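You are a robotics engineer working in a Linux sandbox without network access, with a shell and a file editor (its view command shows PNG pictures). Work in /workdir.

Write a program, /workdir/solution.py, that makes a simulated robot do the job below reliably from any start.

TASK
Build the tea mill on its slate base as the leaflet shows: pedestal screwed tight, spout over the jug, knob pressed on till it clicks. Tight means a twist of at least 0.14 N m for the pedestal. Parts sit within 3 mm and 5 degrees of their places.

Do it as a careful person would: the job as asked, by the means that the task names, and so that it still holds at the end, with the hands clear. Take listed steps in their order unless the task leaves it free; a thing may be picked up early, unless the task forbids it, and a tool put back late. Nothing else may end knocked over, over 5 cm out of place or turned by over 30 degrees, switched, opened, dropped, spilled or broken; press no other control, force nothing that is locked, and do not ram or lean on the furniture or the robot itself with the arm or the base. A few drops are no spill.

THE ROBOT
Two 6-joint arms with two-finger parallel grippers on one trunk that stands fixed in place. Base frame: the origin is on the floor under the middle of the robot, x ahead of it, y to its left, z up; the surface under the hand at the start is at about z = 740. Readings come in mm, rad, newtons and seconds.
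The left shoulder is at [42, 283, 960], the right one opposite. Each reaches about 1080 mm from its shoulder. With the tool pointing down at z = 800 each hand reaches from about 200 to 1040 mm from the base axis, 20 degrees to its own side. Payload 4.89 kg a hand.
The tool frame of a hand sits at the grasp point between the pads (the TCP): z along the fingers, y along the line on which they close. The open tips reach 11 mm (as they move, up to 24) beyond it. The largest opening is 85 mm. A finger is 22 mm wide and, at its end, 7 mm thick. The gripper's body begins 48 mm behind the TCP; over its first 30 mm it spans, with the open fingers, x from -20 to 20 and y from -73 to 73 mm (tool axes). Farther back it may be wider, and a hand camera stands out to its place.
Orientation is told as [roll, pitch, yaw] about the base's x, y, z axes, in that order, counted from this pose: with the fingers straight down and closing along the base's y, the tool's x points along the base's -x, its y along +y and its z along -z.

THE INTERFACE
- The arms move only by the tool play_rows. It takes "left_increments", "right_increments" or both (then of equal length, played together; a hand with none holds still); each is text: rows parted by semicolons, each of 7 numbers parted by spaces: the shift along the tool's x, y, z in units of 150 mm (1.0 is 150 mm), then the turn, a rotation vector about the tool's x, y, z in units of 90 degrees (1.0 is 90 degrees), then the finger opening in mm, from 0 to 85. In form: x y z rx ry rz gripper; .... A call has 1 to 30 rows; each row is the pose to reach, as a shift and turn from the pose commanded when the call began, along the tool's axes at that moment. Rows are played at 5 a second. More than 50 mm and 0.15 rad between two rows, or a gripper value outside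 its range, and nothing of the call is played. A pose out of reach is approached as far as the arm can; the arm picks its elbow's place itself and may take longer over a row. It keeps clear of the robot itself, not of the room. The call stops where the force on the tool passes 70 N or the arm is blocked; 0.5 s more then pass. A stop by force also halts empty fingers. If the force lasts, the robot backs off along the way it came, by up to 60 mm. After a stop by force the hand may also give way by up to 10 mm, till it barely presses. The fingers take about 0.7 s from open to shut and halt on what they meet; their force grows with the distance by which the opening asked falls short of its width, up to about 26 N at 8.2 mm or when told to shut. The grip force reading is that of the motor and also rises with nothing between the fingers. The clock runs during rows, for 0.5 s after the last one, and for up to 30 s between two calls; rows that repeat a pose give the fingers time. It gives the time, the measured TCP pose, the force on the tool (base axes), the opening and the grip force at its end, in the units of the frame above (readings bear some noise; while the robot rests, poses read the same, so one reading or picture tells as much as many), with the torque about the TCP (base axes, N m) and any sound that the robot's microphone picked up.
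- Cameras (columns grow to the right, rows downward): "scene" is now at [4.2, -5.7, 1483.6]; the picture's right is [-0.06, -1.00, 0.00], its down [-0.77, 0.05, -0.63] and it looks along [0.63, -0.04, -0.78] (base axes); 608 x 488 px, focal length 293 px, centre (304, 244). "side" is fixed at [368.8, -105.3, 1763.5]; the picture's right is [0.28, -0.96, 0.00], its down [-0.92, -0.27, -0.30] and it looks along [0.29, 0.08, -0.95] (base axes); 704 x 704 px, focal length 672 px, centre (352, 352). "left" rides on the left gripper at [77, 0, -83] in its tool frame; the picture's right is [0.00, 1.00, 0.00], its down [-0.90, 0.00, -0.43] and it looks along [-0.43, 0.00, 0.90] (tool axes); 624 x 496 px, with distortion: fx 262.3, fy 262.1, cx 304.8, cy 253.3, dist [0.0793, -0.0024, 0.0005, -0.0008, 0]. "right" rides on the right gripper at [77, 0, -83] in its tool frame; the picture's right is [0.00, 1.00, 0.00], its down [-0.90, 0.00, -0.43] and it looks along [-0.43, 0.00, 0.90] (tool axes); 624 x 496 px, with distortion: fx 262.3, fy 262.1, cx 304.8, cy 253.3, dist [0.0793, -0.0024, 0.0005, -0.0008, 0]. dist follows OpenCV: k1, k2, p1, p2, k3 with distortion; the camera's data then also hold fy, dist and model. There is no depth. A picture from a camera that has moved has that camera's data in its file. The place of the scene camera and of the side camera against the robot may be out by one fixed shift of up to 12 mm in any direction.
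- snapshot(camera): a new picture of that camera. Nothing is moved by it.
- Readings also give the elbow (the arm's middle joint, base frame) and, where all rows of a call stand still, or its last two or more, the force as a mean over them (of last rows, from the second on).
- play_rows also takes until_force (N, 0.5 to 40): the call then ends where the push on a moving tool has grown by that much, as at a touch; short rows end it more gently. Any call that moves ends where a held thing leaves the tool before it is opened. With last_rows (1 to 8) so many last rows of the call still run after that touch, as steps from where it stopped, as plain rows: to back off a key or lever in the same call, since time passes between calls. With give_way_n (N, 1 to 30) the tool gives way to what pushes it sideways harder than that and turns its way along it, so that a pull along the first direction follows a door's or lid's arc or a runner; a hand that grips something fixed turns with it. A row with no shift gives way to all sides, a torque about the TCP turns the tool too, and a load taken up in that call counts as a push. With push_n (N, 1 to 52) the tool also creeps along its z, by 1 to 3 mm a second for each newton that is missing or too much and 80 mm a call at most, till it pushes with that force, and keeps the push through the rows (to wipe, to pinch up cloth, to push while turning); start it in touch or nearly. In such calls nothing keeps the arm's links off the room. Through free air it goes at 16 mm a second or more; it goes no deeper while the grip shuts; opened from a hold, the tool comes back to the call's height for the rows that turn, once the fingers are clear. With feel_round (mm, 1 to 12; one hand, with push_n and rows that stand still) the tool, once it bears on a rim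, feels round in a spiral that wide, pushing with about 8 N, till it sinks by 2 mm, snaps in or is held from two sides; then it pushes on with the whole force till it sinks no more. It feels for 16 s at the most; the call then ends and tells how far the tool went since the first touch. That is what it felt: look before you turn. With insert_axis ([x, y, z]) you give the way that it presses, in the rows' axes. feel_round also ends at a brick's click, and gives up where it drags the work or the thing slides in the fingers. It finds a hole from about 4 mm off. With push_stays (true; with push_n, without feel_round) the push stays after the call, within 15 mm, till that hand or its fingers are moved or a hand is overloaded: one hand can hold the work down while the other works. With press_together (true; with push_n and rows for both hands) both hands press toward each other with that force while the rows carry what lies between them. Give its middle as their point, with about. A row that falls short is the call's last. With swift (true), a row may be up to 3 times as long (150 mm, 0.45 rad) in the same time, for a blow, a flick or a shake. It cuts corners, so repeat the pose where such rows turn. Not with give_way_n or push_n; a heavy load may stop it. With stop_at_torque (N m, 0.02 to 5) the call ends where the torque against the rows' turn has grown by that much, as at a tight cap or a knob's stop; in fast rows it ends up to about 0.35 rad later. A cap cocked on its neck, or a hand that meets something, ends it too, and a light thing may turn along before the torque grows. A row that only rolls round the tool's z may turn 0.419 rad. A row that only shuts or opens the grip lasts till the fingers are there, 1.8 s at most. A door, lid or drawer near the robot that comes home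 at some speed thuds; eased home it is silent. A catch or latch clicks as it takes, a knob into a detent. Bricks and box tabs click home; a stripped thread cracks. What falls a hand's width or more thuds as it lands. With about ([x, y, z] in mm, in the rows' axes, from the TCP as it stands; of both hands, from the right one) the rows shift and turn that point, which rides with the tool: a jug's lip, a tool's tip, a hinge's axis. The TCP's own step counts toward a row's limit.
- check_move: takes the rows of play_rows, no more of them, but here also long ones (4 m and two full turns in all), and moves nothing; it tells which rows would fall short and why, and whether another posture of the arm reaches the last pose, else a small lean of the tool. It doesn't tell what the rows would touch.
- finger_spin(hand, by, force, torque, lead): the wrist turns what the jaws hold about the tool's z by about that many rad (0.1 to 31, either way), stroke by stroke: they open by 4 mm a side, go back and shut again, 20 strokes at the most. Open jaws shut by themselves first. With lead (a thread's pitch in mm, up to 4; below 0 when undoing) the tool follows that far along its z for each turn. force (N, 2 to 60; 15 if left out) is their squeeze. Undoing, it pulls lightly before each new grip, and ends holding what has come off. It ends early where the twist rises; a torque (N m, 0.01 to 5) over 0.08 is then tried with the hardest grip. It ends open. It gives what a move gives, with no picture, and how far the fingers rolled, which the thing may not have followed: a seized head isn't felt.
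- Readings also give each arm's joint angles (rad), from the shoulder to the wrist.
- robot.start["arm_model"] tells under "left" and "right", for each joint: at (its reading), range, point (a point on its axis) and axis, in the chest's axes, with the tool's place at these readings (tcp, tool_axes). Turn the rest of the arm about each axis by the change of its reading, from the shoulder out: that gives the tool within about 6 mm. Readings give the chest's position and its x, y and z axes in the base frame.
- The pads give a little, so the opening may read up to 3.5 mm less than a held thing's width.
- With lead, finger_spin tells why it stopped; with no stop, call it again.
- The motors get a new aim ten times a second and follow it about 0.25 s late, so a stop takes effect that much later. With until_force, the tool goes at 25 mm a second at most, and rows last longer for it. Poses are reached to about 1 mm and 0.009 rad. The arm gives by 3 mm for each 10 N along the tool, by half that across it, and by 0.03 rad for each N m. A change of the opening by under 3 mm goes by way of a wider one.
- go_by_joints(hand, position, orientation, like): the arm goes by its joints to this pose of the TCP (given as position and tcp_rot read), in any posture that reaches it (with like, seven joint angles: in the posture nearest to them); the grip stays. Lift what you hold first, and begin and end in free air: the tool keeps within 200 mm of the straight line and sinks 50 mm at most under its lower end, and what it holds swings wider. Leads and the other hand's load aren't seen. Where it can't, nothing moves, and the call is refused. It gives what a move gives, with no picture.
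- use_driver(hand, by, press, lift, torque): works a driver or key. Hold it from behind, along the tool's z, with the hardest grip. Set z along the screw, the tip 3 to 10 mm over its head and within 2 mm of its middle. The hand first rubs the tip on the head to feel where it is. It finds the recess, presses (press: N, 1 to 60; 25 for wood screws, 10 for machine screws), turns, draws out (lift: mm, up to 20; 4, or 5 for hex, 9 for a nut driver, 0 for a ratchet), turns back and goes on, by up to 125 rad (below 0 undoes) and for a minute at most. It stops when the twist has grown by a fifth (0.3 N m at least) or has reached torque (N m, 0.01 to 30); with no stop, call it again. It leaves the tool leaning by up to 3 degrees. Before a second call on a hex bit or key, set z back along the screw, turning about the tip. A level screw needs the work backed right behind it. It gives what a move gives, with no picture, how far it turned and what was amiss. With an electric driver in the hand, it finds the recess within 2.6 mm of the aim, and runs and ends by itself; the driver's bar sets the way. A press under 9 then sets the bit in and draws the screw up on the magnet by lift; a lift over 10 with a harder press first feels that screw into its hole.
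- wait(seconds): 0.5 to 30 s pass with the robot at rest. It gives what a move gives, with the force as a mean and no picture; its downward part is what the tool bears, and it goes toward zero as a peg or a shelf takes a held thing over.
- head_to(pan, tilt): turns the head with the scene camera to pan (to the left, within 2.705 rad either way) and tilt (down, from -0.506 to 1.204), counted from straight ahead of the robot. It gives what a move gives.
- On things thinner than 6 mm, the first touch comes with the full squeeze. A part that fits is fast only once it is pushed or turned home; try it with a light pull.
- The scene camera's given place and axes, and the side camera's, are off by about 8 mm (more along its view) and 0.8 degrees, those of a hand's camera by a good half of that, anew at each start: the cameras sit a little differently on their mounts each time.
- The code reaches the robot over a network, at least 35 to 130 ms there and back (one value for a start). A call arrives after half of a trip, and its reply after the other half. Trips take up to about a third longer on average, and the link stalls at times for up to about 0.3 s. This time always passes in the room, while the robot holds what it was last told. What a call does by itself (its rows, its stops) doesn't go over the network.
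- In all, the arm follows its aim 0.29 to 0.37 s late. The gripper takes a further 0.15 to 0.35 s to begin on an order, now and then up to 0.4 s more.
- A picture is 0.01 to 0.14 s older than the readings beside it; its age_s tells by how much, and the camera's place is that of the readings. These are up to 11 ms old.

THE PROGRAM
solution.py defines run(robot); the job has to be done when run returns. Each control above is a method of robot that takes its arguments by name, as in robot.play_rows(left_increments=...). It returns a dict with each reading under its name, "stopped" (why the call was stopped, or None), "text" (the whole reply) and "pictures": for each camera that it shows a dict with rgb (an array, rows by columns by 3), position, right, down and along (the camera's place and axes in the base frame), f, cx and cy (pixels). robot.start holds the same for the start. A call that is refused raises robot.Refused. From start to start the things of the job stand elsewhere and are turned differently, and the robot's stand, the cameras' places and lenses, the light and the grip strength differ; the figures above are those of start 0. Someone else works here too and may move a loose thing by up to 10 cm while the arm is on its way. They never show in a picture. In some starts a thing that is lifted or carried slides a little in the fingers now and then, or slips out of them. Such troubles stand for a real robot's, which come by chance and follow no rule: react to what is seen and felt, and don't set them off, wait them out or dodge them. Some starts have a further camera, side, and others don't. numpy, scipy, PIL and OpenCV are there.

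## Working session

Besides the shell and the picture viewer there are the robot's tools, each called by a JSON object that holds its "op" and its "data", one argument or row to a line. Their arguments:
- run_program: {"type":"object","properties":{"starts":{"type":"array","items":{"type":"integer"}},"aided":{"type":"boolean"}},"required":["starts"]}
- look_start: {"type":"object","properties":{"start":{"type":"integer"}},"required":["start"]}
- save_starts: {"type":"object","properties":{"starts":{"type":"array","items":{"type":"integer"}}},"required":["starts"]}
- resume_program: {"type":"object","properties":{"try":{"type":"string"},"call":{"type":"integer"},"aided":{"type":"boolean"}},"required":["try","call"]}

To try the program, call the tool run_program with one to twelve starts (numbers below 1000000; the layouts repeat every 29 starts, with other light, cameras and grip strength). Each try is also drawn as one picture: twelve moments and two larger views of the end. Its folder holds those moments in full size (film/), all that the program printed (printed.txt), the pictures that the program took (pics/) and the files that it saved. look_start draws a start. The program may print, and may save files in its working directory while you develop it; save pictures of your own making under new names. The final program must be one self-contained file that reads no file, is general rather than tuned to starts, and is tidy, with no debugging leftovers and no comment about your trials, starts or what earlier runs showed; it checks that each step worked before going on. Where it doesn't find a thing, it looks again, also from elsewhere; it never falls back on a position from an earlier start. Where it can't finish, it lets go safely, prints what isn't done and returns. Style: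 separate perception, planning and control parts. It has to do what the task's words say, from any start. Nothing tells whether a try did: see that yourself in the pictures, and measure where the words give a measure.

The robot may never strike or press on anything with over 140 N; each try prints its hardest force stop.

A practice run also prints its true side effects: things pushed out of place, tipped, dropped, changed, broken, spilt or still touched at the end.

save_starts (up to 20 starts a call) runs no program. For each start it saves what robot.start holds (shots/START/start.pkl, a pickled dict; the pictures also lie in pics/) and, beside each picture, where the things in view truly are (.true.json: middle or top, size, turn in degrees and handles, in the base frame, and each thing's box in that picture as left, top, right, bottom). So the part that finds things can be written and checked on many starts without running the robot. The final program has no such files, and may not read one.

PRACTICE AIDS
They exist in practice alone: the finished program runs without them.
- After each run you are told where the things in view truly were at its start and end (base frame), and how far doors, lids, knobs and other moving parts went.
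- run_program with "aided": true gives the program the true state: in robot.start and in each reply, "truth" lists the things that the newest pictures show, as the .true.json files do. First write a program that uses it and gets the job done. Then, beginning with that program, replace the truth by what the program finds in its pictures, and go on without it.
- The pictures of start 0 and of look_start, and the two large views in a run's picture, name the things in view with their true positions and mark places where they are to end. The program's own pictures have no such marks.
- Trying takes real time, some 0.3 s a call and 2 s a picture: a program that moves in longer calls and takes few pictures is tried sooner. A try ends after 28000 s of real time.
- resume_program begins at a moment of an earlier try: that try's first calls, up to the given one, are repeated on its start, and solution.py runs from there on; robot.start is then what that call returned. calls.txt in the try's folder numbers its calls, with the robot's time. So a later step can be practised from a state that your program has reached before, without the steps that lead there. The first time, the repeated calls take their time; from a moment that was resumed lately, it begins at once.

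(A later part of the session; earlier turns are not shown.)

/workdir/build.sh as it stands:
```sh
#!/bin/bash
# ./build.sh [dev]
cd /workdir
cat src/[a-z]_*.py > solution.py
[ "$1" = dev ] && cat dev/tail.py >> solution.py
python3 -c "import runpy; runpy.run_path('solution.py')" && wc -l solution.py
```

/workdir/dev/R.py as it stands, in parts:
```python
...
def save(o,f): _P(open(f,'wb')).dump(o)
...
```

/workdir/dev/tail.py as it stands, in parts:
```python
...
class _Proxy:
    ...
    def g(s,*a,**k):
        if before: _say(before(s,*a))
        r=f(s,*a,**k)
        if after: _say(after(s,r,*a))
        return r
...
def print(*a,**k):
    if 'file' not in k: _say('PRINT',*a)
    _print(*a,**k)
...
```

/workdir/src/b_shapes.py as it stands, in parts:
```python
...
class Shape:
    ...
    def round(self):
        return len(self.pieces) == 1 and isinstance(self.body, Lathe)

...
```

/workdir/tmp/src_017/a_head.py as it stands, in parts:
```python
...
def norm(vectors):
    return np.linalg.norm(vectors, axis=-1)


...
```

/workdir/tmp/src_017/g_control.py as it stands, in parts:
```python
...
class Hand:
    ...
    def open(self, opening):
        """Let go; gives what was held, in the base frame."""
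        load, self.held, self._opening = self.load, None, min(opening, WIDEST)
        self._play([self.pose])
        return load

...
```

```bash
cd /workdir && cat src/d_search.py
```

```text
# =============================================================================
# Perception: searching the table for things
# =============================================================================

CELL = 4.0
LEVELS = np.arange(3.0, 62.0, 6.0)
TABLE_MARGIN = 24.0
LIKELY = 0.53                      # the evidence at which a part that is sought counts as found
SURE = 0.62                        # the quality at which the search for it ends

# A part may stand, lean on a board's edge, lie or be upside down:
# (tilt, directions searched, directions fitted).
RESTS = ((0.0, 1, 1), (0.28, 8, 8), (1.5, 16, 4), (2.88, 6, 2), (np.pi, 1, 1))


def square(centre, reach):
    """The area within this reach of a point."""
    return centre[:2] - reach, centre[:2] + reach


class ColourMap:
    """The colours that the pictures show, on average, at the cells of a grid over the table.

    `area` is (low corner, high corner); `floor` gives the height at points (x, y),
    and the grid has a layer at each of `levels` above it.
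    """

    def __init__(self, pictures, area, floor, levels=(0.0,), obstacles=()):
        ticks = [np.arange(low, high, CELL) for low, high in zip(*area)]
        self.cells = np.stack(np.meshgrid(*ticks, indexing="ij"), -1)
        self.floor = ndimage.uniform_filter(floor(self.cells) + np.zeros(self.cells.shape[:2]), 5)
        self._shares = np.zeros((len(levels), *self.floor.shape, len(COLOURS)), np.float32)
        for picture in pictures:
            colours = picture.colours * picture.free_pixels(obstacles)[..., None]
            for layer, level in zip(self._shares, levels):
                pixels = picture.project(np.dstack([self.cells, self.floor + level]).astype(np.float32))
                inside = picture.frames(pixels, 1)
                column, row = np.round(pixels[inside]).astype(int).T
                layer[inside] += colours[row, column]
        self._shares /= np.maximum(self._shares.sum(-1, keepdims=True), 1)

    def share(self, *colours):
        """How much of these colours, or of those taken for them, each cell shows."""
        return self._shares @ KINSHIP[[COLOURS.index(colour) for colour in colours]].max(0)


def stencil_grid(reach):
    ticks = np.arange(-np.ceil(reach / CELL) - 3, np.ceil(reach / CELL) + 4) * CELL
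    return np.stack(np.meshgrid(ticks, ticks, [0.0], indexing="ij"), -1)[:, :, 0]


def stencil(inside):
    """Weights that reward a colour within a body (layers of cells) and punish it round about."""
    footprint = inside.any(0)
    around = ndimage.binary_dilation(footprint, iterations=3) & ~ndimage.binary_dilation(footprint)
    around = around & inside.any((1, 2))[:, None, None]
    return (inside / inside.sum() - around / around.sum()).astype(np.float32)


def correlate(share, weights):
    return sum(cv2.filter2D(layer, -1, kernel, borderType=cv2.BORDER_CONSTANT)
               for layer, kernel in zip(share, weights) if kernel.any())


def peaks(scores, count, apart, allowed=True):
    """The best places in a stack of score maps; for each, (map, row, column) from the best map down."""
    scores = np.array(scores) * allowed
    best, reach = scores.max(0), int(apart / CELL)
    for _ in range(count):
        row, column = np.unravel_index(best.argmax(), best.shape)
        if best[row, column] < 0.1:
            return
        low = max(row - reach, 0), max(column - reach, 0)
        window = np.s_[low[0]:row + reach + 1, low[1]:column + reach + 1]
        near = scores[(..., *window)]
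        yield [(index, *np.add(low, np.unravel_index(near[index].argmax(), near[index].shape)))
               for index in np.argsort(-near.max((1, 2)))]
        best[window] = 0


def find_rectangles(seen, colour, size, count, allowed=True):
    """Poses of the likeliest rectangles of this colour in a flat colour map, best first."""
    grid, yaws = stencil_grid(norm(size) / 2), np.linspace(-np.pi / 2, np.pi / 2, 60, endpoint=False)
    share = seen.share(colour)
    scores = [correlate(share, stencil((np.abs(grid @ turn(UP * yaw))[None, ..., :2] < np.divide(size, 2)).all(-1)))
              for yaw in yaws]
    return [level_pose(*seen.cells[row, column], seen.floor[row, column], yaws[index])
            for (index, row, column), *_ in peaks(scores, count, 80, allowed)]


def best_of(things):
    return max(things, key=lambda thing: thing.quality, default=None)


def plainest(*fits):
    """The first of these fits of one thing that shows about as well as the last, the freest one."""
    margin = 0.05 + 1 / np.sqrt(fits[-1].edges + 5)
    return next(thing for thing in fits if thing.support > fits[-1].support - margin)


def showing(thing, pictures, count=4):
    """The nearest of the pictures that have a thing's middle in view."""
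    pictures = [picture for picture in pictures if picture.shows(thing.middle[None])[0]]
    return sorted(pictures, key=lambda picture: norm(picture.pose.origin - thing.middle))[:count]


def find_slate(shape, pictures, area, table):
    """The slate (whose shape may take in what stands on it), or None."""
    seen = ColourMap(pictures, area, lambda cells: table + SLATE_TOP)
    slate = best_of(fit(Thing(shape, top @ level_pose(z=-SLATE_TOP, yaw=yaw)), pictures, SLIDING, ROUGH)
                    for top in find_rectangles(seen, "slate", 2 * SLATE.body.high[:2], 2) for yaw in (0, np.pi))
    return slate if slate and slate.likeness > 0.5 else None


def find_boards(pictures, area, table):
    """The boards that parts lie on."""
    seen = ColourMap(pictures, area, lambda cells: table + BOARD_TOP)
    boards = [fit(Thing(BOARD, top @ level_pose(z=-BOARD_TOP)), pictures, SLIDING)
              for top in find_rectangles(seen, "wood", 2 * BOARD.body.high[:2], 2)]
    return [board for board in boards if board.likeness > 0.45]


def find_boss(boards, pictures, obstacles):
    """The wooden boss that stands on one of the boards, or None."""
    return best_of(fit(Thing(BOSS, board.pose @ level_pose(offset, 0, BOARD_TOP)), pictures,
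                       (1, 1, 1e-2, 1e-4, 1e-4, 1), NARROW, obstacles)
                   for board in boards for offset in (BOSS_OFFSET, -BOSS_OFFSET))


def table_cells(seen):
    """The cells of a flat colour map that lie well within the table's outline."""
    bare = ndimage.binary_opening(seen.share("table")[0] > 0.7, iterations=4)
    cells = np.zeros(bare.shape, np.uint8)
    if bare.any():
        cv2.fillConvexPoly(cells, cv2.convexHull(np.argwhere(bare)[:, ::-1].astype(np.int32)), 1)
    return ndimage.binary_erosion(cells, iterations=int(TABLE_MARGIN / CELL))


def find_leaflet(pictures, area, table):
    """The leaflet, by the white hem on which it stands, or None."""
    seen = ColourMap(pictures, area, lambda cells: table)
    leaflet = best_of(fit(Thing(LEAFLET, hem @ level_pose(x=-12)), pictures, SLIDING, ROUGH)
                      for hem in find_rectangles(seen, "grey", (24, 420), 3, table_cells(seen)))
    return leaflet if leaflet and leaflet.quality > 0.3 else None


@lru_cache(maxsize=None)
def attitudes(shape):
    """The ways in which a part may rest: (tilt, pose over a spot on the floor, stencil)."""
    body = shape.body
    grid = stencil_grid(np.hypot(body.radius, body.height / 2)) + UP * LEVELS[:, None, None, None]
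    rests = []
    for tilt, count, _ in RESTS:
        for way in circle(count):
            axes = turn(heading(way) * tilt)
            bottom = (body.surface[0] @ axes[2]).min() + (BOARD_TOP / 2 if 0 < tilt < 1 else 0)
            pose = Pose(-axes[:, 2] * [1, 1, 0] * body.height / 2 - UP * bottom, axes)
            rests.append((tilt, pose, stencil(body.encloses(pose.inward(grid)))))
    return rests


def overlap(thing, other):
    """Whether two parts would be inside each other."""
    return isinstance(other.shape.body, Lathe) and any(
        outer.shape.body.encloses(outer.pose.inward(inner.points)).mean() > 0.12
        for inner, outer in ((thing, other), (other, thing)))


def shaken(thing, pictures, obstacles=()):
    """A fitted part, fitted again from poses round about for as long as that fits better."""
    height = UP * thing.shape.body.height / 2
    nudges = [Pose(shift * 2.5) for shift in (*heading(circle(4)), UP, -UP)]
    nudges += [Pose(height, turn(axis * 0.18)) @ Pose(-height) for axis in heading(circle(4))]
    while thing.support < 0.75:
        better = best_of(fit(thing.at(thing.pose @ nudge), pictures, FREE, (3,) + NARROW, obstacles)
                         for nudge in nudges)
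        if better.quality < thing.quality + 0.02:
            break
        thing = better
    return thing


def with_spout(dish, pictures, obstacles=(), spread=FREE):
    """The dish, turned about its axis to where the pictures show its spout."""
    spout, bowl = Shape("spout", DISH.pieces[1:]), Thing(shape_of("bowl", DISH.body), dish.pose)
    poses = [dish.pose @ level_pose(yaw=yaw) for yaw in circle(60)]
    likeness = [colour_likeness(Thing(spout, pose), pictures, (bowl, *obstacles)) for pose in poses]
    likeliest = poses[ndimage.uniform_filter1d(likeness, 3, mode="wrap").argmax()]
    return best_of(fit(Thing(DISH, pose @ level_pose(yaw=yaw)), pictures, spread, (3,) + NARROW, obstacles)
                   for pose in (dish.pose, likeliest) for yaw in (-0.055, 0, 0.055))


def refined(thing, pictures, obstacles):
    """A part that is known roughly, fitted freely and with care."""
    body = Thing(Shape(thing.shape.name, thing.shape.pieces[:1]), thing.pose)
    body = shaken(fit(body, pictures, FREE, WIDE, obstacles), pictures, obstacles)
    return with_spout(body, pictures, obstacles) if thing.shape is DISH else replace(body, shape=thing.shape)


def fit_at_peak(shape, place, seen, pictures, obstacles):
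    """The best fit of a part at one place of a colour map, over the ways it may rest; or None."""
    def grounded(thing):
        return abs(thing.points[:, 2].min() - seen.floor[place[0][1:]]) < BOARD_TOP + 3

    body, rests = Shape(shape.name, shape.pieces[:1]), attitudes(shape)
    fits = []
    for tilt, _, tries in RESTS:
        for index, row, column in [rest for rest in place if rests[rest[0]][0] == tilt][:tries]:
            spot = np.r_[seen.cells[row, column], seen.floor[row, column]]
            guess = Thing(body, rests[index][1].shifted(spot))
            views = showing(guess, pictures)
            if len(views) > 1:
                fits += filter(grounded, [fit(guess, views, (10, 10, 10, 0.3, 0.3, 0.3), (6,) + WIDE, obstacles)])
        if fits and best_of(fits).quality > SURE + 0.1:
            break
    thing = max(fits, key=lambda thing: thing.quality * thing.edges ** 0.2, default=None)
    views = showing(thing, pictures) if thing else []
    if not views or thing.quality < 0.3:
        return None
    thing = refined(replace(thing, shape=shape), views, obstacles)
    return thing if grounded(thing) else None


def find_part(shape, seen, allowed, pictures, obstacles, rivals=(), places=6):
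    """A part of this shape at the allowed cells of a colour map that is none of the rivals; or None."""
    share = seen.share(*{COLOURS[index] for index in shape.surface[2]})
    for rival in rivals:
        if isinstance(rival.shape.body, Lathe) and rival.shape is not BOSS:
            allowed = allowed & (norm(seen.cells - rival.middle[:2]) > rival.shape.body.radius + CELL)
    scores = [correlate(share, weights) for _, _, weights in attitudes(shape)]
    found = []
    for place in peaks(scores, places, shape.body.radius, allowed):
        thing = fit_at_peak(shape, place, seen, pictures, obstacles)
        if thing and thing.evidence > LIKELY and not any(overlap(thing, rival) for rival in rivals):
            found.append(thing)
            if thing.quality > SURE:
                break
    return max(found, key=lambda thing: thing.evidence, default=None)


def find_on_top(shape, support, pictures, obstacles):
    """A part that rests on another one, or None."""
    reach = support.shape.body.radius + CELL
    seen = ColourMap(pictures, square(support.middle, reach + 60), lambda cells: support.top - 4, LEVELS)
    return find_part(shape, seen, norm(seen.cells - support.middle[:2]) < reach, pictures, obstacles, places=2)


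def find_at_seat(part, seat, pictures, obstacles):
    """A part that has fallen onto its own seat, squarely or askew; or None."""
    shifts = [0 * UP, *(UP * part.entry * share + way * 7 for share in (0.5, 1) for way in heading(circle(6)))]
    thing = best_of(fit(Thing(part.shape, seat.shifted(shift)), pictures, FREE, (6,) + WIDE, obstacles)
                    for shift in shifts)
    thing = refined(thing, pictures, obstacles)
    return thing if thing.evidence > LIKELY else None
```

```bash
cd /workdir && ./build.sh && awk 'length > 120 {print FILENAME": "FNR}' solution.py; grep -n -i -E "truth|debug|trial|pickle|open\(|\.npy|imwrite|imread|TODO" solution.py; python3 -m pyflakes solution.py 2>&1 | head; tail -15 solution.py; md5sum solution.py; cp solution.py dev/final_candidate_1.py; grep -n -i -E "spin|snap[^s]" runs/020_start121/calls.txt | cut -c1-300 | head
```

```text
2228 solution.py
1785:    def open(self, opening):
1981:            hand.open(grasp.opening)
1992:        self.scene.loose[part] = hand.open(hand.gap + FINGER_ROOM)
2136:        hand.open(pinch.width)
2139:        hand.open(pinch.opening)
2178:            self.hand.open(self.hand.gap + 60)
python3.13: No module named pyflakes
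            except Trouble as trouble:
                print(f"While clearing the hand: {trouble}.")
        if self.scene.missing():
            print("Not fitted:", ", ".join(part.name for part in self.scene.missing()))


def run(robot):
    builder = Builder(robot)
    try:
        builder.build()
        print("The tea mill is built.")
    except (Trouble, Stuck) as trouble:
        print(f"The job isn't done: {trouble}.")
    finally:
        builder.finish()
df8622aadfc1809eef343788e7e42b4d  solution.py
69:69 218.8 s finger_spin
70:70 272.2 s finger_spin
71:71 287.6 s finger_spin
```

{"op": "run_program", "data": {
  "starts": [1001,2017,3033,4049,5065,6081,7097,8113]
}}

```text
start 1001: the program ran to its end; ended at 986 s after 399 calls; force stops 0; side effects: none; picture: runs/021_start1001/film.png
truly, at the start (base frame, mm): slate base middle [535.0, 70.0, 756.0], turned -90.0 degrees; spout dish middle [588.0, -129.0, 763.0], turned -90.0 degrees; blue seal ring middle [639.0, 350.0, 752.0], turned 28.0 degrees; valve core middle [488.0, 443.0, 753.0], turned 93.0 degrees; brewing pot middle [464.0, 374.0, 777.0], turned -23.0 degrees; steel strainer middle [759.0, 440.0, 755.0], turned 30.0 degrees; brewing pot lid middle [687.0, 171.0, 751.0], turned 3.0 degrees; serving jug middle [385.0, -132.0, 768.0], turned -82.0 degrees; sipping cup middle [397.0, -237.0, 758.0], turned -179.0 degrees; sipping cup middle [719.0, -325.0, 758.0], turned 157.0 degrees; pedestal middle [638.0, 275.0, 780.0], turned -107.0 degrees; wooden knob middle [667.0, -225.0, 758.0], turned 164.0 degrees; mill ware board middle [580.0, -180.0, 744.0], turned -90.0 degrees; mill parts board middle [580.0, 320.0, 750.0], turned -90.0 degrees; tea mill leaflet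 middle [845.0, 84.0, 873.0], turned -93.0 degrees
truly, at the end (base frame, mm): slate base middle [535.0, 70.0, 756.0], turned -90.0 degrees; spout dish middle [547.0, 134.0, 832.0], turned -91.0 degrees; blue seal ring middle [548.0, 144.0, 833.0], turned -2.0 degrees; valve core middle [548.0, 145.0, 849.0], turned 63.0 degrees; brewing pot middle [548.0, 145.0, 866.0], turned -53.0 degrees; steel strainer middle [547.0, 145.0, 889.0], turned 0.0 degrees; brewing pot lid middle [547.0, 145.0, 909.0], turned 3.0 degrees; serving jug middle [548.0, 67.0, 784.0], turned -82.0 degrees; sipping cup middle [572.0, -19.0, 774.0], turned 151.0 degrees; sipping cup middle [499.0, -18.0, 774.0], turned 172.0 degrees; pedestal middle [547.0, 145.0, 792.0], turned -116.0 degrees; wooden knob middle [547.0, 145.0, 922.0], turned -165.0 degrees
lid: it isn't where it was
The tea mill is built.

start 2017: the program ran to its end; ended at 907 s after 366 calls; force stops 0; side effects: none; picture: runs/021_start2017/film.png
truly, at the start (base frame, mm): slate base middle [515.0, -53.0, 756.0], turned -178.0 degrees; spout dish middle [370.0, -268.0, 755.0], turned 128.0 degrees; blue seal ring middle [525.0, 304.0, 752.0], turned -84.0 degrees; valve core middle [710.0, 42.0, 753.0], turned -27.0 degrees; brewing pot middle [521.0, 394.0, 769.0], turned 131.0 degrees; steel strainer middle [433.0, 98.0, 755.0], turned 97.0 degrees; brewing pot lid middle [696.0, -93.0, 751.0], turned -83.0 degrees; serving jug middle [484.0, -220.0, 768.0], turned 79.0 degrees; sipping cup middle [802.0, -418.0, 758.0], turned -166.0 degrees; sipping cup middle [607.0, -292.0, 766.0], turned 138.0 degrees; pedestal middle [724.0, 97.0, 772.0], turned -172.0 degrees; wooden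 knob middle [684.0, -390.0, 750.0], turned -10.0 degrees; mill ware board middle [628.0, -250.0, 744.0], turned -94.0 degrees; mill parts board middle [630.0, 220.0, 750.0], turned -90.0 degrees; tea mill leaflet middle [880.0, -84.0, 873.0], turned -91.0 degrees
truly, at the end (base frame, mm): slate base middle [515.0, -54.0, 756.0], turned -178.0 degrees; spout dish middle [580.0, -64.0, 832.0], turned -178.0 degrees; blue seal ring middle [590.0, -64.0, 833.0], turned -114.0 degrees; valve core middle [590.0, -64.0, 849.0], turned -42.0 degrees; brewing pot middle [590.0, -65.0, 866.0], turned 86.0 degrees; steel strainer middle [590.0, -64.0, 889.0], turned 97.0 degrees; brewing pot lid middle [590.0, -64.0, 909.0], turned -68.0 degrees; serving jug middle [514.0, -66.0, 784.0], turned 98.0 degrees; sipping cup middle [426.0, -19.0, 774.0], turned -121.0 degrees; sipping cup middle [429.0, -93.0, 774.0], turned 139.0 degrees; pedestal middle [591.0, -63.0, 792.0], turned 179.0 degrees; wooden knob middle [590.0, -64.0, 922.0], turned 20.0 degrees
The tea mill is built.

start 3033: the program ran to its end; ended at 896 s after 364 calls; force stops 0; side effects: none; picture: runs/021_start3033/film.png
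truly, at the start (base frame, mm): slate base middle [447.0, -10.0, 756.0], turned 162.0 degrees; spout dish middle [446.0, -257.0, 760.0], turned -104.0 degrees; blue seal ring middle [543.0, 246.0, 752.0], turned -172.0 degrees; valve core middle [415.0, 153.0, 753.0], turned 9.0 degrees; brewing pot middle [653.0, 275.0, 777.0], turned -122.0 degrees; steel strainer middle [685.0, -35.0, 755.0], turned 176.0 degrees; brewing pot lid middle [411.0, 273.0, 751.0], turned -75.0 degrees; serving jug middle [770.0, -342.0, 768.0], turned -112.0 degrees; sipping cup middle [649.0, -196.0, 766.0], turned -147.0 degrees; sipping cup middle [705.0, -446.0, 758.0], turned 75.0 degrees; pedestal middle [388.0, 365.0, 772.0], turned -18.0 degrees; wooden knob middle [560.0, -155.0, 750.0], turned 68.0 degrees; mill parts board middle [580.0, 220.0, 750.0], turned -90.0 degrees; mill ware board middle [580.0, -280.0, 744.0], turned -90.0 degrees; tea mill leaflet middle [838.0, -27.0, 873.0], turned -88.0 degrees
truly, at the end (base frame, mm): slate base middle [447.0, -10.0, 756.0], turned 161.0 degrees; spout dish middle [504.0, -42.0, 832.0], turned 162.0 degrees; blue seal ring middle [514.0, -45.0, 833.0], turned 159.0 degrees; valve core middle [513.0, -45.0, 849.0], turned -6.0 degrees; brewing pot middle [514.0, -45.0, 866.0], turned -152.0 degrees; steel strainer middle [515.0, -45.0, 889.0], turned 162.0 degrees; brewing pot lid middle [515.0, -45.0, 909.0], turned -105.0 degrees; serving jug middle [440.0, -21.0, 784.0], turned -67.0 degrees; sipping cup middle [376.0, 53.0, 774.0], turned -88.0 degrees; sipping cup middle [351.0, -18.0, 774.0], turned -134.0 degrees; pedestal middle [515.0, -45.0, 792.0], turned -57.0 degrees; wooden knob middle [515.0, -45.0,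 922.0], turned 84.0 degrees
The tea mill is built.

start 4049: the program ran to its end; ended at 973 s after 401 calls; force stops 0; side effects: none; picture: runs/021_start4049/film.png
truly, at the start (base frame, mm): slate base middle [535.0, 70.0, 756.0], turned -90.0 degrees; spout dish middle [457.0, -157.0, 763.0], turned -35.0 degrees; blue seal ring middle [397.0, 146.0, 744.0], turned 170.0 degrees; valve core middle [435.0, 419.0, 753.0], turned 139.0 degrees; brewing pot middle [664.0, 97.0, 769.0], turned -48.0 degrees; steel strainer middle [515.0, 363.0, 763.0], turned 72.0 degrees; brewing pot lid middle [710.0, 368.0, 756.0], turned 40.0 degrees; serving jug middle [512.0, -332.0, 767.0], turned -179.0 degrees; sipping cup middle [650.0, -327.0, 758.0], turned 173.0 degrees; sipping cup middle [751.0, -242.0, 758.0], turned 23.0 degrees; pedestal middle [667.0, 208.0, 776.0], turned 156.0 degrees; wooden knob middle [649.0, -165.0, 758.0], turned -101.0 degrees; mill ware board middle [580.0, -180.0, 744.0], turned -90.0 degrees; mill parts board middle [580.0, 320.0, 750.0], turned -90.0 degrees; tea mill leaflet middle [845.0, 79.0, 873.0], turned -87.0 degrees
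truly, at the end (base frame, mm): slate base middle [535.0, 70.0, 756.0], turned -90.0 degrees; spout dish middle [547.0, 134.0, 832.0], turned -90.0 degrees; blue seal ring middle [546.0, 145.0, 833.0], turned -177.0 degrees; valve core middle [547.0, 146.0, 849.0], turned 109.0 degrees; brewing pot middle [546.0, 145.0, 866.0], turned -48.0 degrees; steel strainer middle [546.0, 145.0, 889.0], turned 42.0 degrees; brewing pot lid middle [546.0, 146.0, 909.0], turned 23.0 degrees; serving jug middle [548.0, 67.0, 784.0], turned 9.0 degrees; sipping cup middle [571.0, -16.0, 774.0], turned -173.0 degrees; sipping cup middle [498.0, -18.0, 774.0], turned -37.0 degrees; pedestal middle [547.0, 145.0, 792.0], turned 162.0 degrees; wooden knob middle [546.0, 146.0, 922.0], turned -71.0 degrees
The tea mill is built.

start 5065: the program ran to its end; ended at 1024 s after 416 calls; force stops 0; side effects: none; picture: runs/021_start5065/film.png
truly, at the start (base frame, mm): slate base middle [565.0, -9.0, 756.0], turned 166.0 degrees; spout dish middle [471.0, -186.0, 763.0], turned 161.0 degrees; blue seal ring middle [537.0, 394.0, 744.0], turned 91.0 degrees; valve core middle [462.0, 326.0, 753.0], turned 174.0 degrees; brewing pot middle [622.0, 184.0, 777.0], turned 30.0 degrees; steel strainer middle [772.0, 312.0, 755.0], turned 111.0 degrees; brewing pot lid middle [500.0, 251.0, 759.0], turned -92.0 degrees; serving jug middle [399.0, -312.0, 766.0], turned -89.0 degrees; sipping cup middle [766.0, -259.0, 758.0], turned -29.0 degrees; sipping cup middle [577.0, -395.0, 758.0], turned 45.0 degrees; pedestal middle [477.0, 175.0, 780.0], turned -152.0 degrees; wooden knob middle [723.0, -427.0, 750.0], turned 110.0 degrees; mill ware board middle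 [580.0, -280.0, 744.0], turned -90.0 degrees; mill parts board middle [580.0, 220.0, 750.0], turned -90.0 degrees; tea mill leaflet middle [830.0, 8.0, 873.0], turned -88.0 degrees
truly, at the end (base frame, mm): slate base middle [565.0, -9.0, 756.0], turned 166.0 degrees; spout dish middle [625.0, -36.0, 832.0], turned 167.0 degrees; blue seal ring middle [636.0, -38.0, 833.0], turned 47.0 degrees; valve core middle [636.0, -37.0, 849.0], turned 168.0 degrees; brewing pot middle [636.0, -39.0, 866.0], turned 15.0 degrees; steel strainer middle [635.0, -38.0, 889.0], turned 81.0 degrees; brewing pot lid middle [636.0, -37.0, 909.0], turned -125.0 degrees; serving jug middle [559.0, -19.0, 784.0], turned 59.0 degrees; sipping cup middle [471.0, -25.0, 774.0], turned -58.0 degrees; sipping cup middle [488.0, 49.0, 774.0], turned 60.0 degrees; pedestal middle [635.0, -38.0, 792.0], turned -161.0 degrees; wooden knob middle [636.0, -37.0, 922.0], turned 140.0 degrees
jug: it isn't where it was
The tea mill is built.

start 6081: the program ran to its end; ended at 973 s after 435 calls; force stops 0; side effects: none; picture: runs/021_start6081/film.png
truly, at the start (base frame, mm): slate base middle [544.0, 50.0, 756.0], turned 25.0 degrees; spout dish middle [307.0, -125.0, 755.0], turned -24.0 degrees; blue seal ring middle [280.0, 285.0, 744.0], turned 134.0 degrees; valve core middle [445.0, 429.0, 753.0], turned -41.0 degrees; brewing pot middle [786.0, 428.0, 769.0], turned -5.0 degrees; steel strainer middle [659.0, 324.0, 763.0], turned -169.0 degrees; brewing pot lid middle [515.0, 461.0, 751.0], turned 110.0 degrees; serving jug middle [501.0, -291.0, 772.0], turned -156.0 degrees; sipping cup middle [760.0, -186.0, 758.0], turned 86.0 degrees;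 sipping cup middle [705.0, -320.0, 758.0], turned 167.0 degrees; pedestal middle [506.0, 285.0, 780.0], turned -161.0 degrees; wooden knob middle [648.0, -183.0, 758.0], turned 122.0 degrees; mill ware board middle [580.0, -180.0, 744.0], turned -90.0 degrees; mill parts board middle [583.0, 297.0, 750.0], turned -93.0 degrees; tea mill leaflet middle [823.0, 118.0, 873.0], turned -89.0 degrees
truly, at the end (base frame, mm): slate base middle [543.0, 50.0, 756.0], turned 25.0 degrees; spout dish middle [480.0, 34.0, 832.0], turned 25.0 degrees; blue seal ring middle [471.0, 28.0, 833.0], turned 106.0 degrees; valve core middle [470.0, 29.0, 849.0], turned -86.0 degrees; brewing pot middle [470.0, 28.0, 866.0], turned -48.0 degrees; steel strainer middle [470.0, 29.0, 889.0], turned 161.0 degrees; brewing pot lid middle [469.0, 30.0, 909.0], turned 64.0 degrees; serving jug middle [541.0, 63.0, 784.0], turned -95.0 degrees; sipping cup middle [638.0, 54.0, 774.0], turned 100.0 degrees; sipping cup middle [607.0, 120.0, 774.0], turned 156.0 degrees; pedestal middle [470.0, 30.0, 792.0], turned 175.0 degrees; wooden knob middle [469.0, 30.0, 922.0], turned 152.0 degrees
The tea mill is built.

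start 7097: the program ran to its end; ended at 930 s after 392 calls; force stops 0; side effects: none; picture: runs/021_start7097/film.png
truly, at the start (base frame, mm): slate base middle [529.0, -32.0, 756.0], turned -91.0 degrees; spout dish middle [481.0, -357.0, 763.0], turned 179.0 degrees; blue seal ring middle [515.0, 318.0, 751.0], turned 10.0 degrees; valve core middle [633.0, 172.0, 761.0], turned 2.0 degrees; brewing pot middle [412.0, 334.0, 769.0], turned -59.0 degrees; steel strainer middle [337.0, 227.0, 755.0], turned 61.0 degrees; brewing pot lid middle [599.0, 403.0, 751.0], turned 55.0 degrees; serving jug middle [674.0, -230.0, 776.0], turned -71.0 degrees; sipping cup middle [652.0, -82.0, 758.0], turned -92.0 degrees; sipping cup middle [647.0, -427.0, 758.0], turned 69.0 degrees; pedestal middle [759.0, 319.0, 772.0], turned -38.0 degrees; wooden knob middle [309.0, -60.0, 750.0], turned 169.0 degrees; mill parts board middle [580.0, 220.0, 750.0], turned -90.0 degrees; mill ware board middle [581.0, -282.0, 744.0], turned -87.0 degrees; tea mill leaflet middle [851.0, -89.0, 873.0], turned -95.0 degrees
truly, at the end (base frame, mm): slate base middle [529.0, -32.0, 756.0], turned -91.0 degrees; spout dish middle [542.0, 32.0, 832.0], turned -91.0 degrees; blue seal ring middle [543.0, 43.0, 833.0], turned -34.0 degrees; valve core middle [543.0, 43.0, 849.0], turned -12.0 degrees; brewing pot middle [543.0, 42.0, 866.0], turned -89.0 degrees; steel strainer middle [542.0, 42.0, 889.0], turned 46.0 degrees; brewing pot lid middle [542.0, 42.0, 909.0], turned 11.0 degrees; serving jug middle [542.0, -35.0, 784.0], turned -85.0 degrees; sipping cup middle [490.0, -120.0, 774.0], turned -92.0 degrees; sipping cup middle [565.0, -122.0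, 774.0], turned 113.0 degrees; pedestal middle [542.0, 43.0, 792.0], turned -62.0 degrees; wooden knob middle [542.0, 42.0, 922.0], turned 169.0 degrees
cup 1: it isn't where it was
The tea mill is built.

start 8113: the program ran to its end; ended at 1028 s after 390 calls; force stops 0; side effects: none; picture: runs/021_start8113/film.png
truly, at the start (base frame, mm): slate base middle [495.0, 17.0, 756.0], turned -2.0 degrees; spout dish middle [372.0, -170.0, 755.0], turned -140.0 degrees; blue seal ring middle [368.0, 278.0, 744.0], turned 145.0 degrees; valve core middle [566.0, 461.0, 753.0], turned -65.0 degrees; brewing pot middle [367.0, 157.0, 769.0], turned -155.0 degrees; steel strainer middle [503.0, 216.0, 761.0], turned -132.0 degrees; brewing pot lid middle [403.0, 476.0, 751.0], turned 79.0 degrees; serving jug middle [616.0, -293.0, 772.0], turned 75.0 degrees; sipping cup middle [475.0, -339.0, 758.0], turned 156.0 degrees; sipping cup middle [773.0, -214.0, 758.0], turned 148.0 degrees; pedestal middle [716.0, 423.0, 776.0], turned 134.0 degrees; wooden knob middle [653.0, -360.0, 750.0], turned -52.0 degrees; mill ware board middle [580.0, -180.0, 744.0], turned -90.0 degrees; mill parts board middle [580.0, 320.0, 750.0], turned -90.0 degrees; tea mill leaflet middle [836.0, 74.0, 873.0], turned -89.0 degrees
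truly, at the end (base frame, mm): slate base middle [495.0, 17.0, 756.0], turned -2.0 degrees; spout dish middle [432.0, 31.0, 832.0], turned -2.0 degrees; blue seal ring middle [421.0, 31.0, 833.0], turned 116.0 degrees; valve core middle [421.0, 32.0, 849.0], turned -110.0 degrees; brewing pot middle [422.0, 31.0, 866.0], turned -171.0 degrees; steel strainer middle [421.0, 31.0, 889.0], turned -145.0 degrees; brewing pot lid middle [420.0, 31.0, 909.0], turned 19.0 degrees; serving jug middle [498.0, 29.0, 784.0], turned 120.0 degrees; sipping cup middle [585.0, 51.0, 774.0], turned -129.0 degrees; sipping cup middle [583.0, -23.0, 774.0], turned 164.0 degrees; pedestal middle [420.0, 31.0, 792.0], turned 110.0 degrees; wooden knob middle [420.0, 31.0, 922.0], turned -7.0 degrees
pedestal: it isn't where it was
The tea mill is built.
```

```bash
cd /workdir && ls runs/021_start1001 runs/021_start1001/film && cat > dev/measure.py <<'E'
import sys, numpy as np
# start: slate(x,y,turn) dish(x,y,z,turn) ring core pot strainer lid jug cupA cupB pedestal knob
def measure(name, slate, dish, *rest):
    a = np.radians(slate[2]); R = np.array([[np.cos(a), -np.sin(a)], [np.sin(a), np.cos(a)]])
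    at = lambda x, y, z: np.r_[np.array(slate[:2]) + R @ [x, y], z]
    ring, core, pot, strainer, lid, jug, c1, c2, ped, knob = map(np.array, rest)
    d = lambda p, q: float(np.linalg.norm(np.array(p) - q))
    e = dict(ped=d(ped, at(-75, 12, 792)), jug=d(jug, at(3, 12, 784)), dish=d(dish[:3], at(-64.3, 12, 832)),
             ring=d(ring, at(-75, 12, 833)), core=d(core, at(-75, 12, 849)), pot=d(pot, at(-75, 12, 866)),
             strainer=d(strainer, at(-75, 12, 889)), lid=d(lid, at(-75, 12, 909)), knob=d(knob, at(-75, 12, 922)))
    for n, s in (("cupL", 37), ("cupR", -37)):
        e[n] = min(d(c, at(88, s, 774)) for c in (c1, c2))
    worst = max(e, key=e.get)
    print(name, "worst", worst, round(e[worst], 1), "mm; spout off", (dish[3] - slate[2] + 180) % 360 - 180, "deg")
for line in sys.stdin:
    if line.strip():
        name, data = line.split(":")
        measure(name, *[tuple(map(float, g.split())) for g in data.split(";")])
E
python3 dev/measure.py <<'E'
1001: 535 70 -90; 547 134 832 -91; 548 144 833; 548 145 849; 548 145 866; 547 145 889; 547 145 909; 548 67 784; 572 -19 774; 499 -18 774; 547 145 792; 547 145 922
2017: 515 -54 -178; 580 -64 832 -178; 590 -64 833; 590 -64 849; 590 -65 866; 590 -64 889; 590 -64 909; 514 -66 784; 426 -19 774; 429 -93 774; 591 -63 792; 590 -64 922
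3033: 447 -10 161; 504 -42 832 162; 514 -45 833; 513 -45 849; 514 -45 866; 515 -45 889; 515 -45 909; 440 -21 784; 376 53 774; 351 -18 774; 515 -45 792; 515 -45 922
4049: 535 70 -90; 547 134 832 -90; 546 145 833; 547 146 849; 546 145 866; 546 145 889; 546 146 909; 548 67 784; 571 -16 774; 498 -18 774; 547 145 792; 546 146 922
5065: 565 -9 166; 625 -36 832 167; 636 -38 833; 636 -37 849; 636 -39 866; 635 -38 889; 636 -37 909; 559 -19 784; 471 -25 774; 488 49 774; 635 -38 792; 636 -37 922
6081: 543 50 25; 480 34 832 25; 471 28 833; 470 29 849; 470 28 866; 470 29 889; 469 30 909; 541 63 784; 638 54 774; 607 120 774; 470 30 792; 469 30 922
7097: 529 -32 -91; 542 32 832 -91; 543 43 833; 543 43 849; 543 42 866; 542 42 889; 542 42 909; 542 -35 784; 490 -120 774; 565 -122 774; 542 43 792; 542 42 922
8113: 495 17 -2; 432 31 832 -2; 421 31 833; 421 32 849; 422 31 866; 421 31 889; 420 31 909; 498 29 784; 585 51 774; 583 -23 774; 420 31 792; 420 31 922
E
python3 - <<'E'
from PIL import Image
import glob
fs = sorted(glob.glob('/workdir/runs/021_*/film.png'))
W = Image.new('RGB', (1280*2, 400*4))
for i,f in enumerate(fs):
    im = Image.open(f); w,h = im.size
    W.paste(im.crop((0,h-400,w,h)), (1280*(i%2), 400*(i//2)))
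W.save('/workdir/tmp/ends_021.png'); print(fs)
E
for d in runs/021_*; do echo $d $(grep -c finger_spin $d/calls.txt) "|" $(cat $d/printed.txt | tr '\n' ';'); done
```

```text
runs/021_start1001:
calls.txt
film
film.png
pics
printed.txt
solution.py

runs/021_start1001/film:
00_0s.png
01_23s.png
02_56s.png
03_88s.png
04_150s.png
05_278s.png
06_347s.png
07_434s.png
08_541s.png
09_671s.png
10_838s.png
11_986s.png
1001 worst ring 1.4 mm; spout off -1.0 deg
2017 worst pot 1.7 mm; spout off 0.0 deg
3033 worst cupL 1.8 mm; spout off 1.0 deg
4049 worst cupL 2.2 mm; spout off 0.0 deg
5065 worst core 2.1 mm; spout off 1.0 deg
6081 worst ring 1.6 mm; spout off 0.0 deg
7097 worst cupL 1.5 mm; spout off 0.0 deg
8113 worst pot 1.7 mm; spout off 0.0 deg
['/workdir/runs/021_start1001/film.png', '/workdir/runs/021_start2017/film.png', '/workdir/runs/021_start3033/film.png', '/workdir/runs/021_start4049/film.png', '/workdir/runs/021_start5065/film.png', '/workdir/runs/021_start6081/film.png', '/workdir/runs/021_start7097/film.png', '/workdir/runs/021_start8113/film.png']
runs/021_start1001 3 | lid: it isn't where it was;The tea mill is built.;
runs/021_start2017 3 | The tea mill is built.;
runs/021_start3033 3 | The tea mill is built.;
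runs/021_start4049 3 | The tea mill is built.;
runs/021_start5065 3 | jug: it isn't where it was;The tea mill is built.;
runs/021_start6081 3 | The tea mill is built.;
runs/021_start7097 3 | cup 1: it isn't where it was;The tea mill is built.;
runs/021_start8113 3 | pedestal: it isn't where it was;The tea mill is built.;
```

View /workdir/tmp/ends_021.png

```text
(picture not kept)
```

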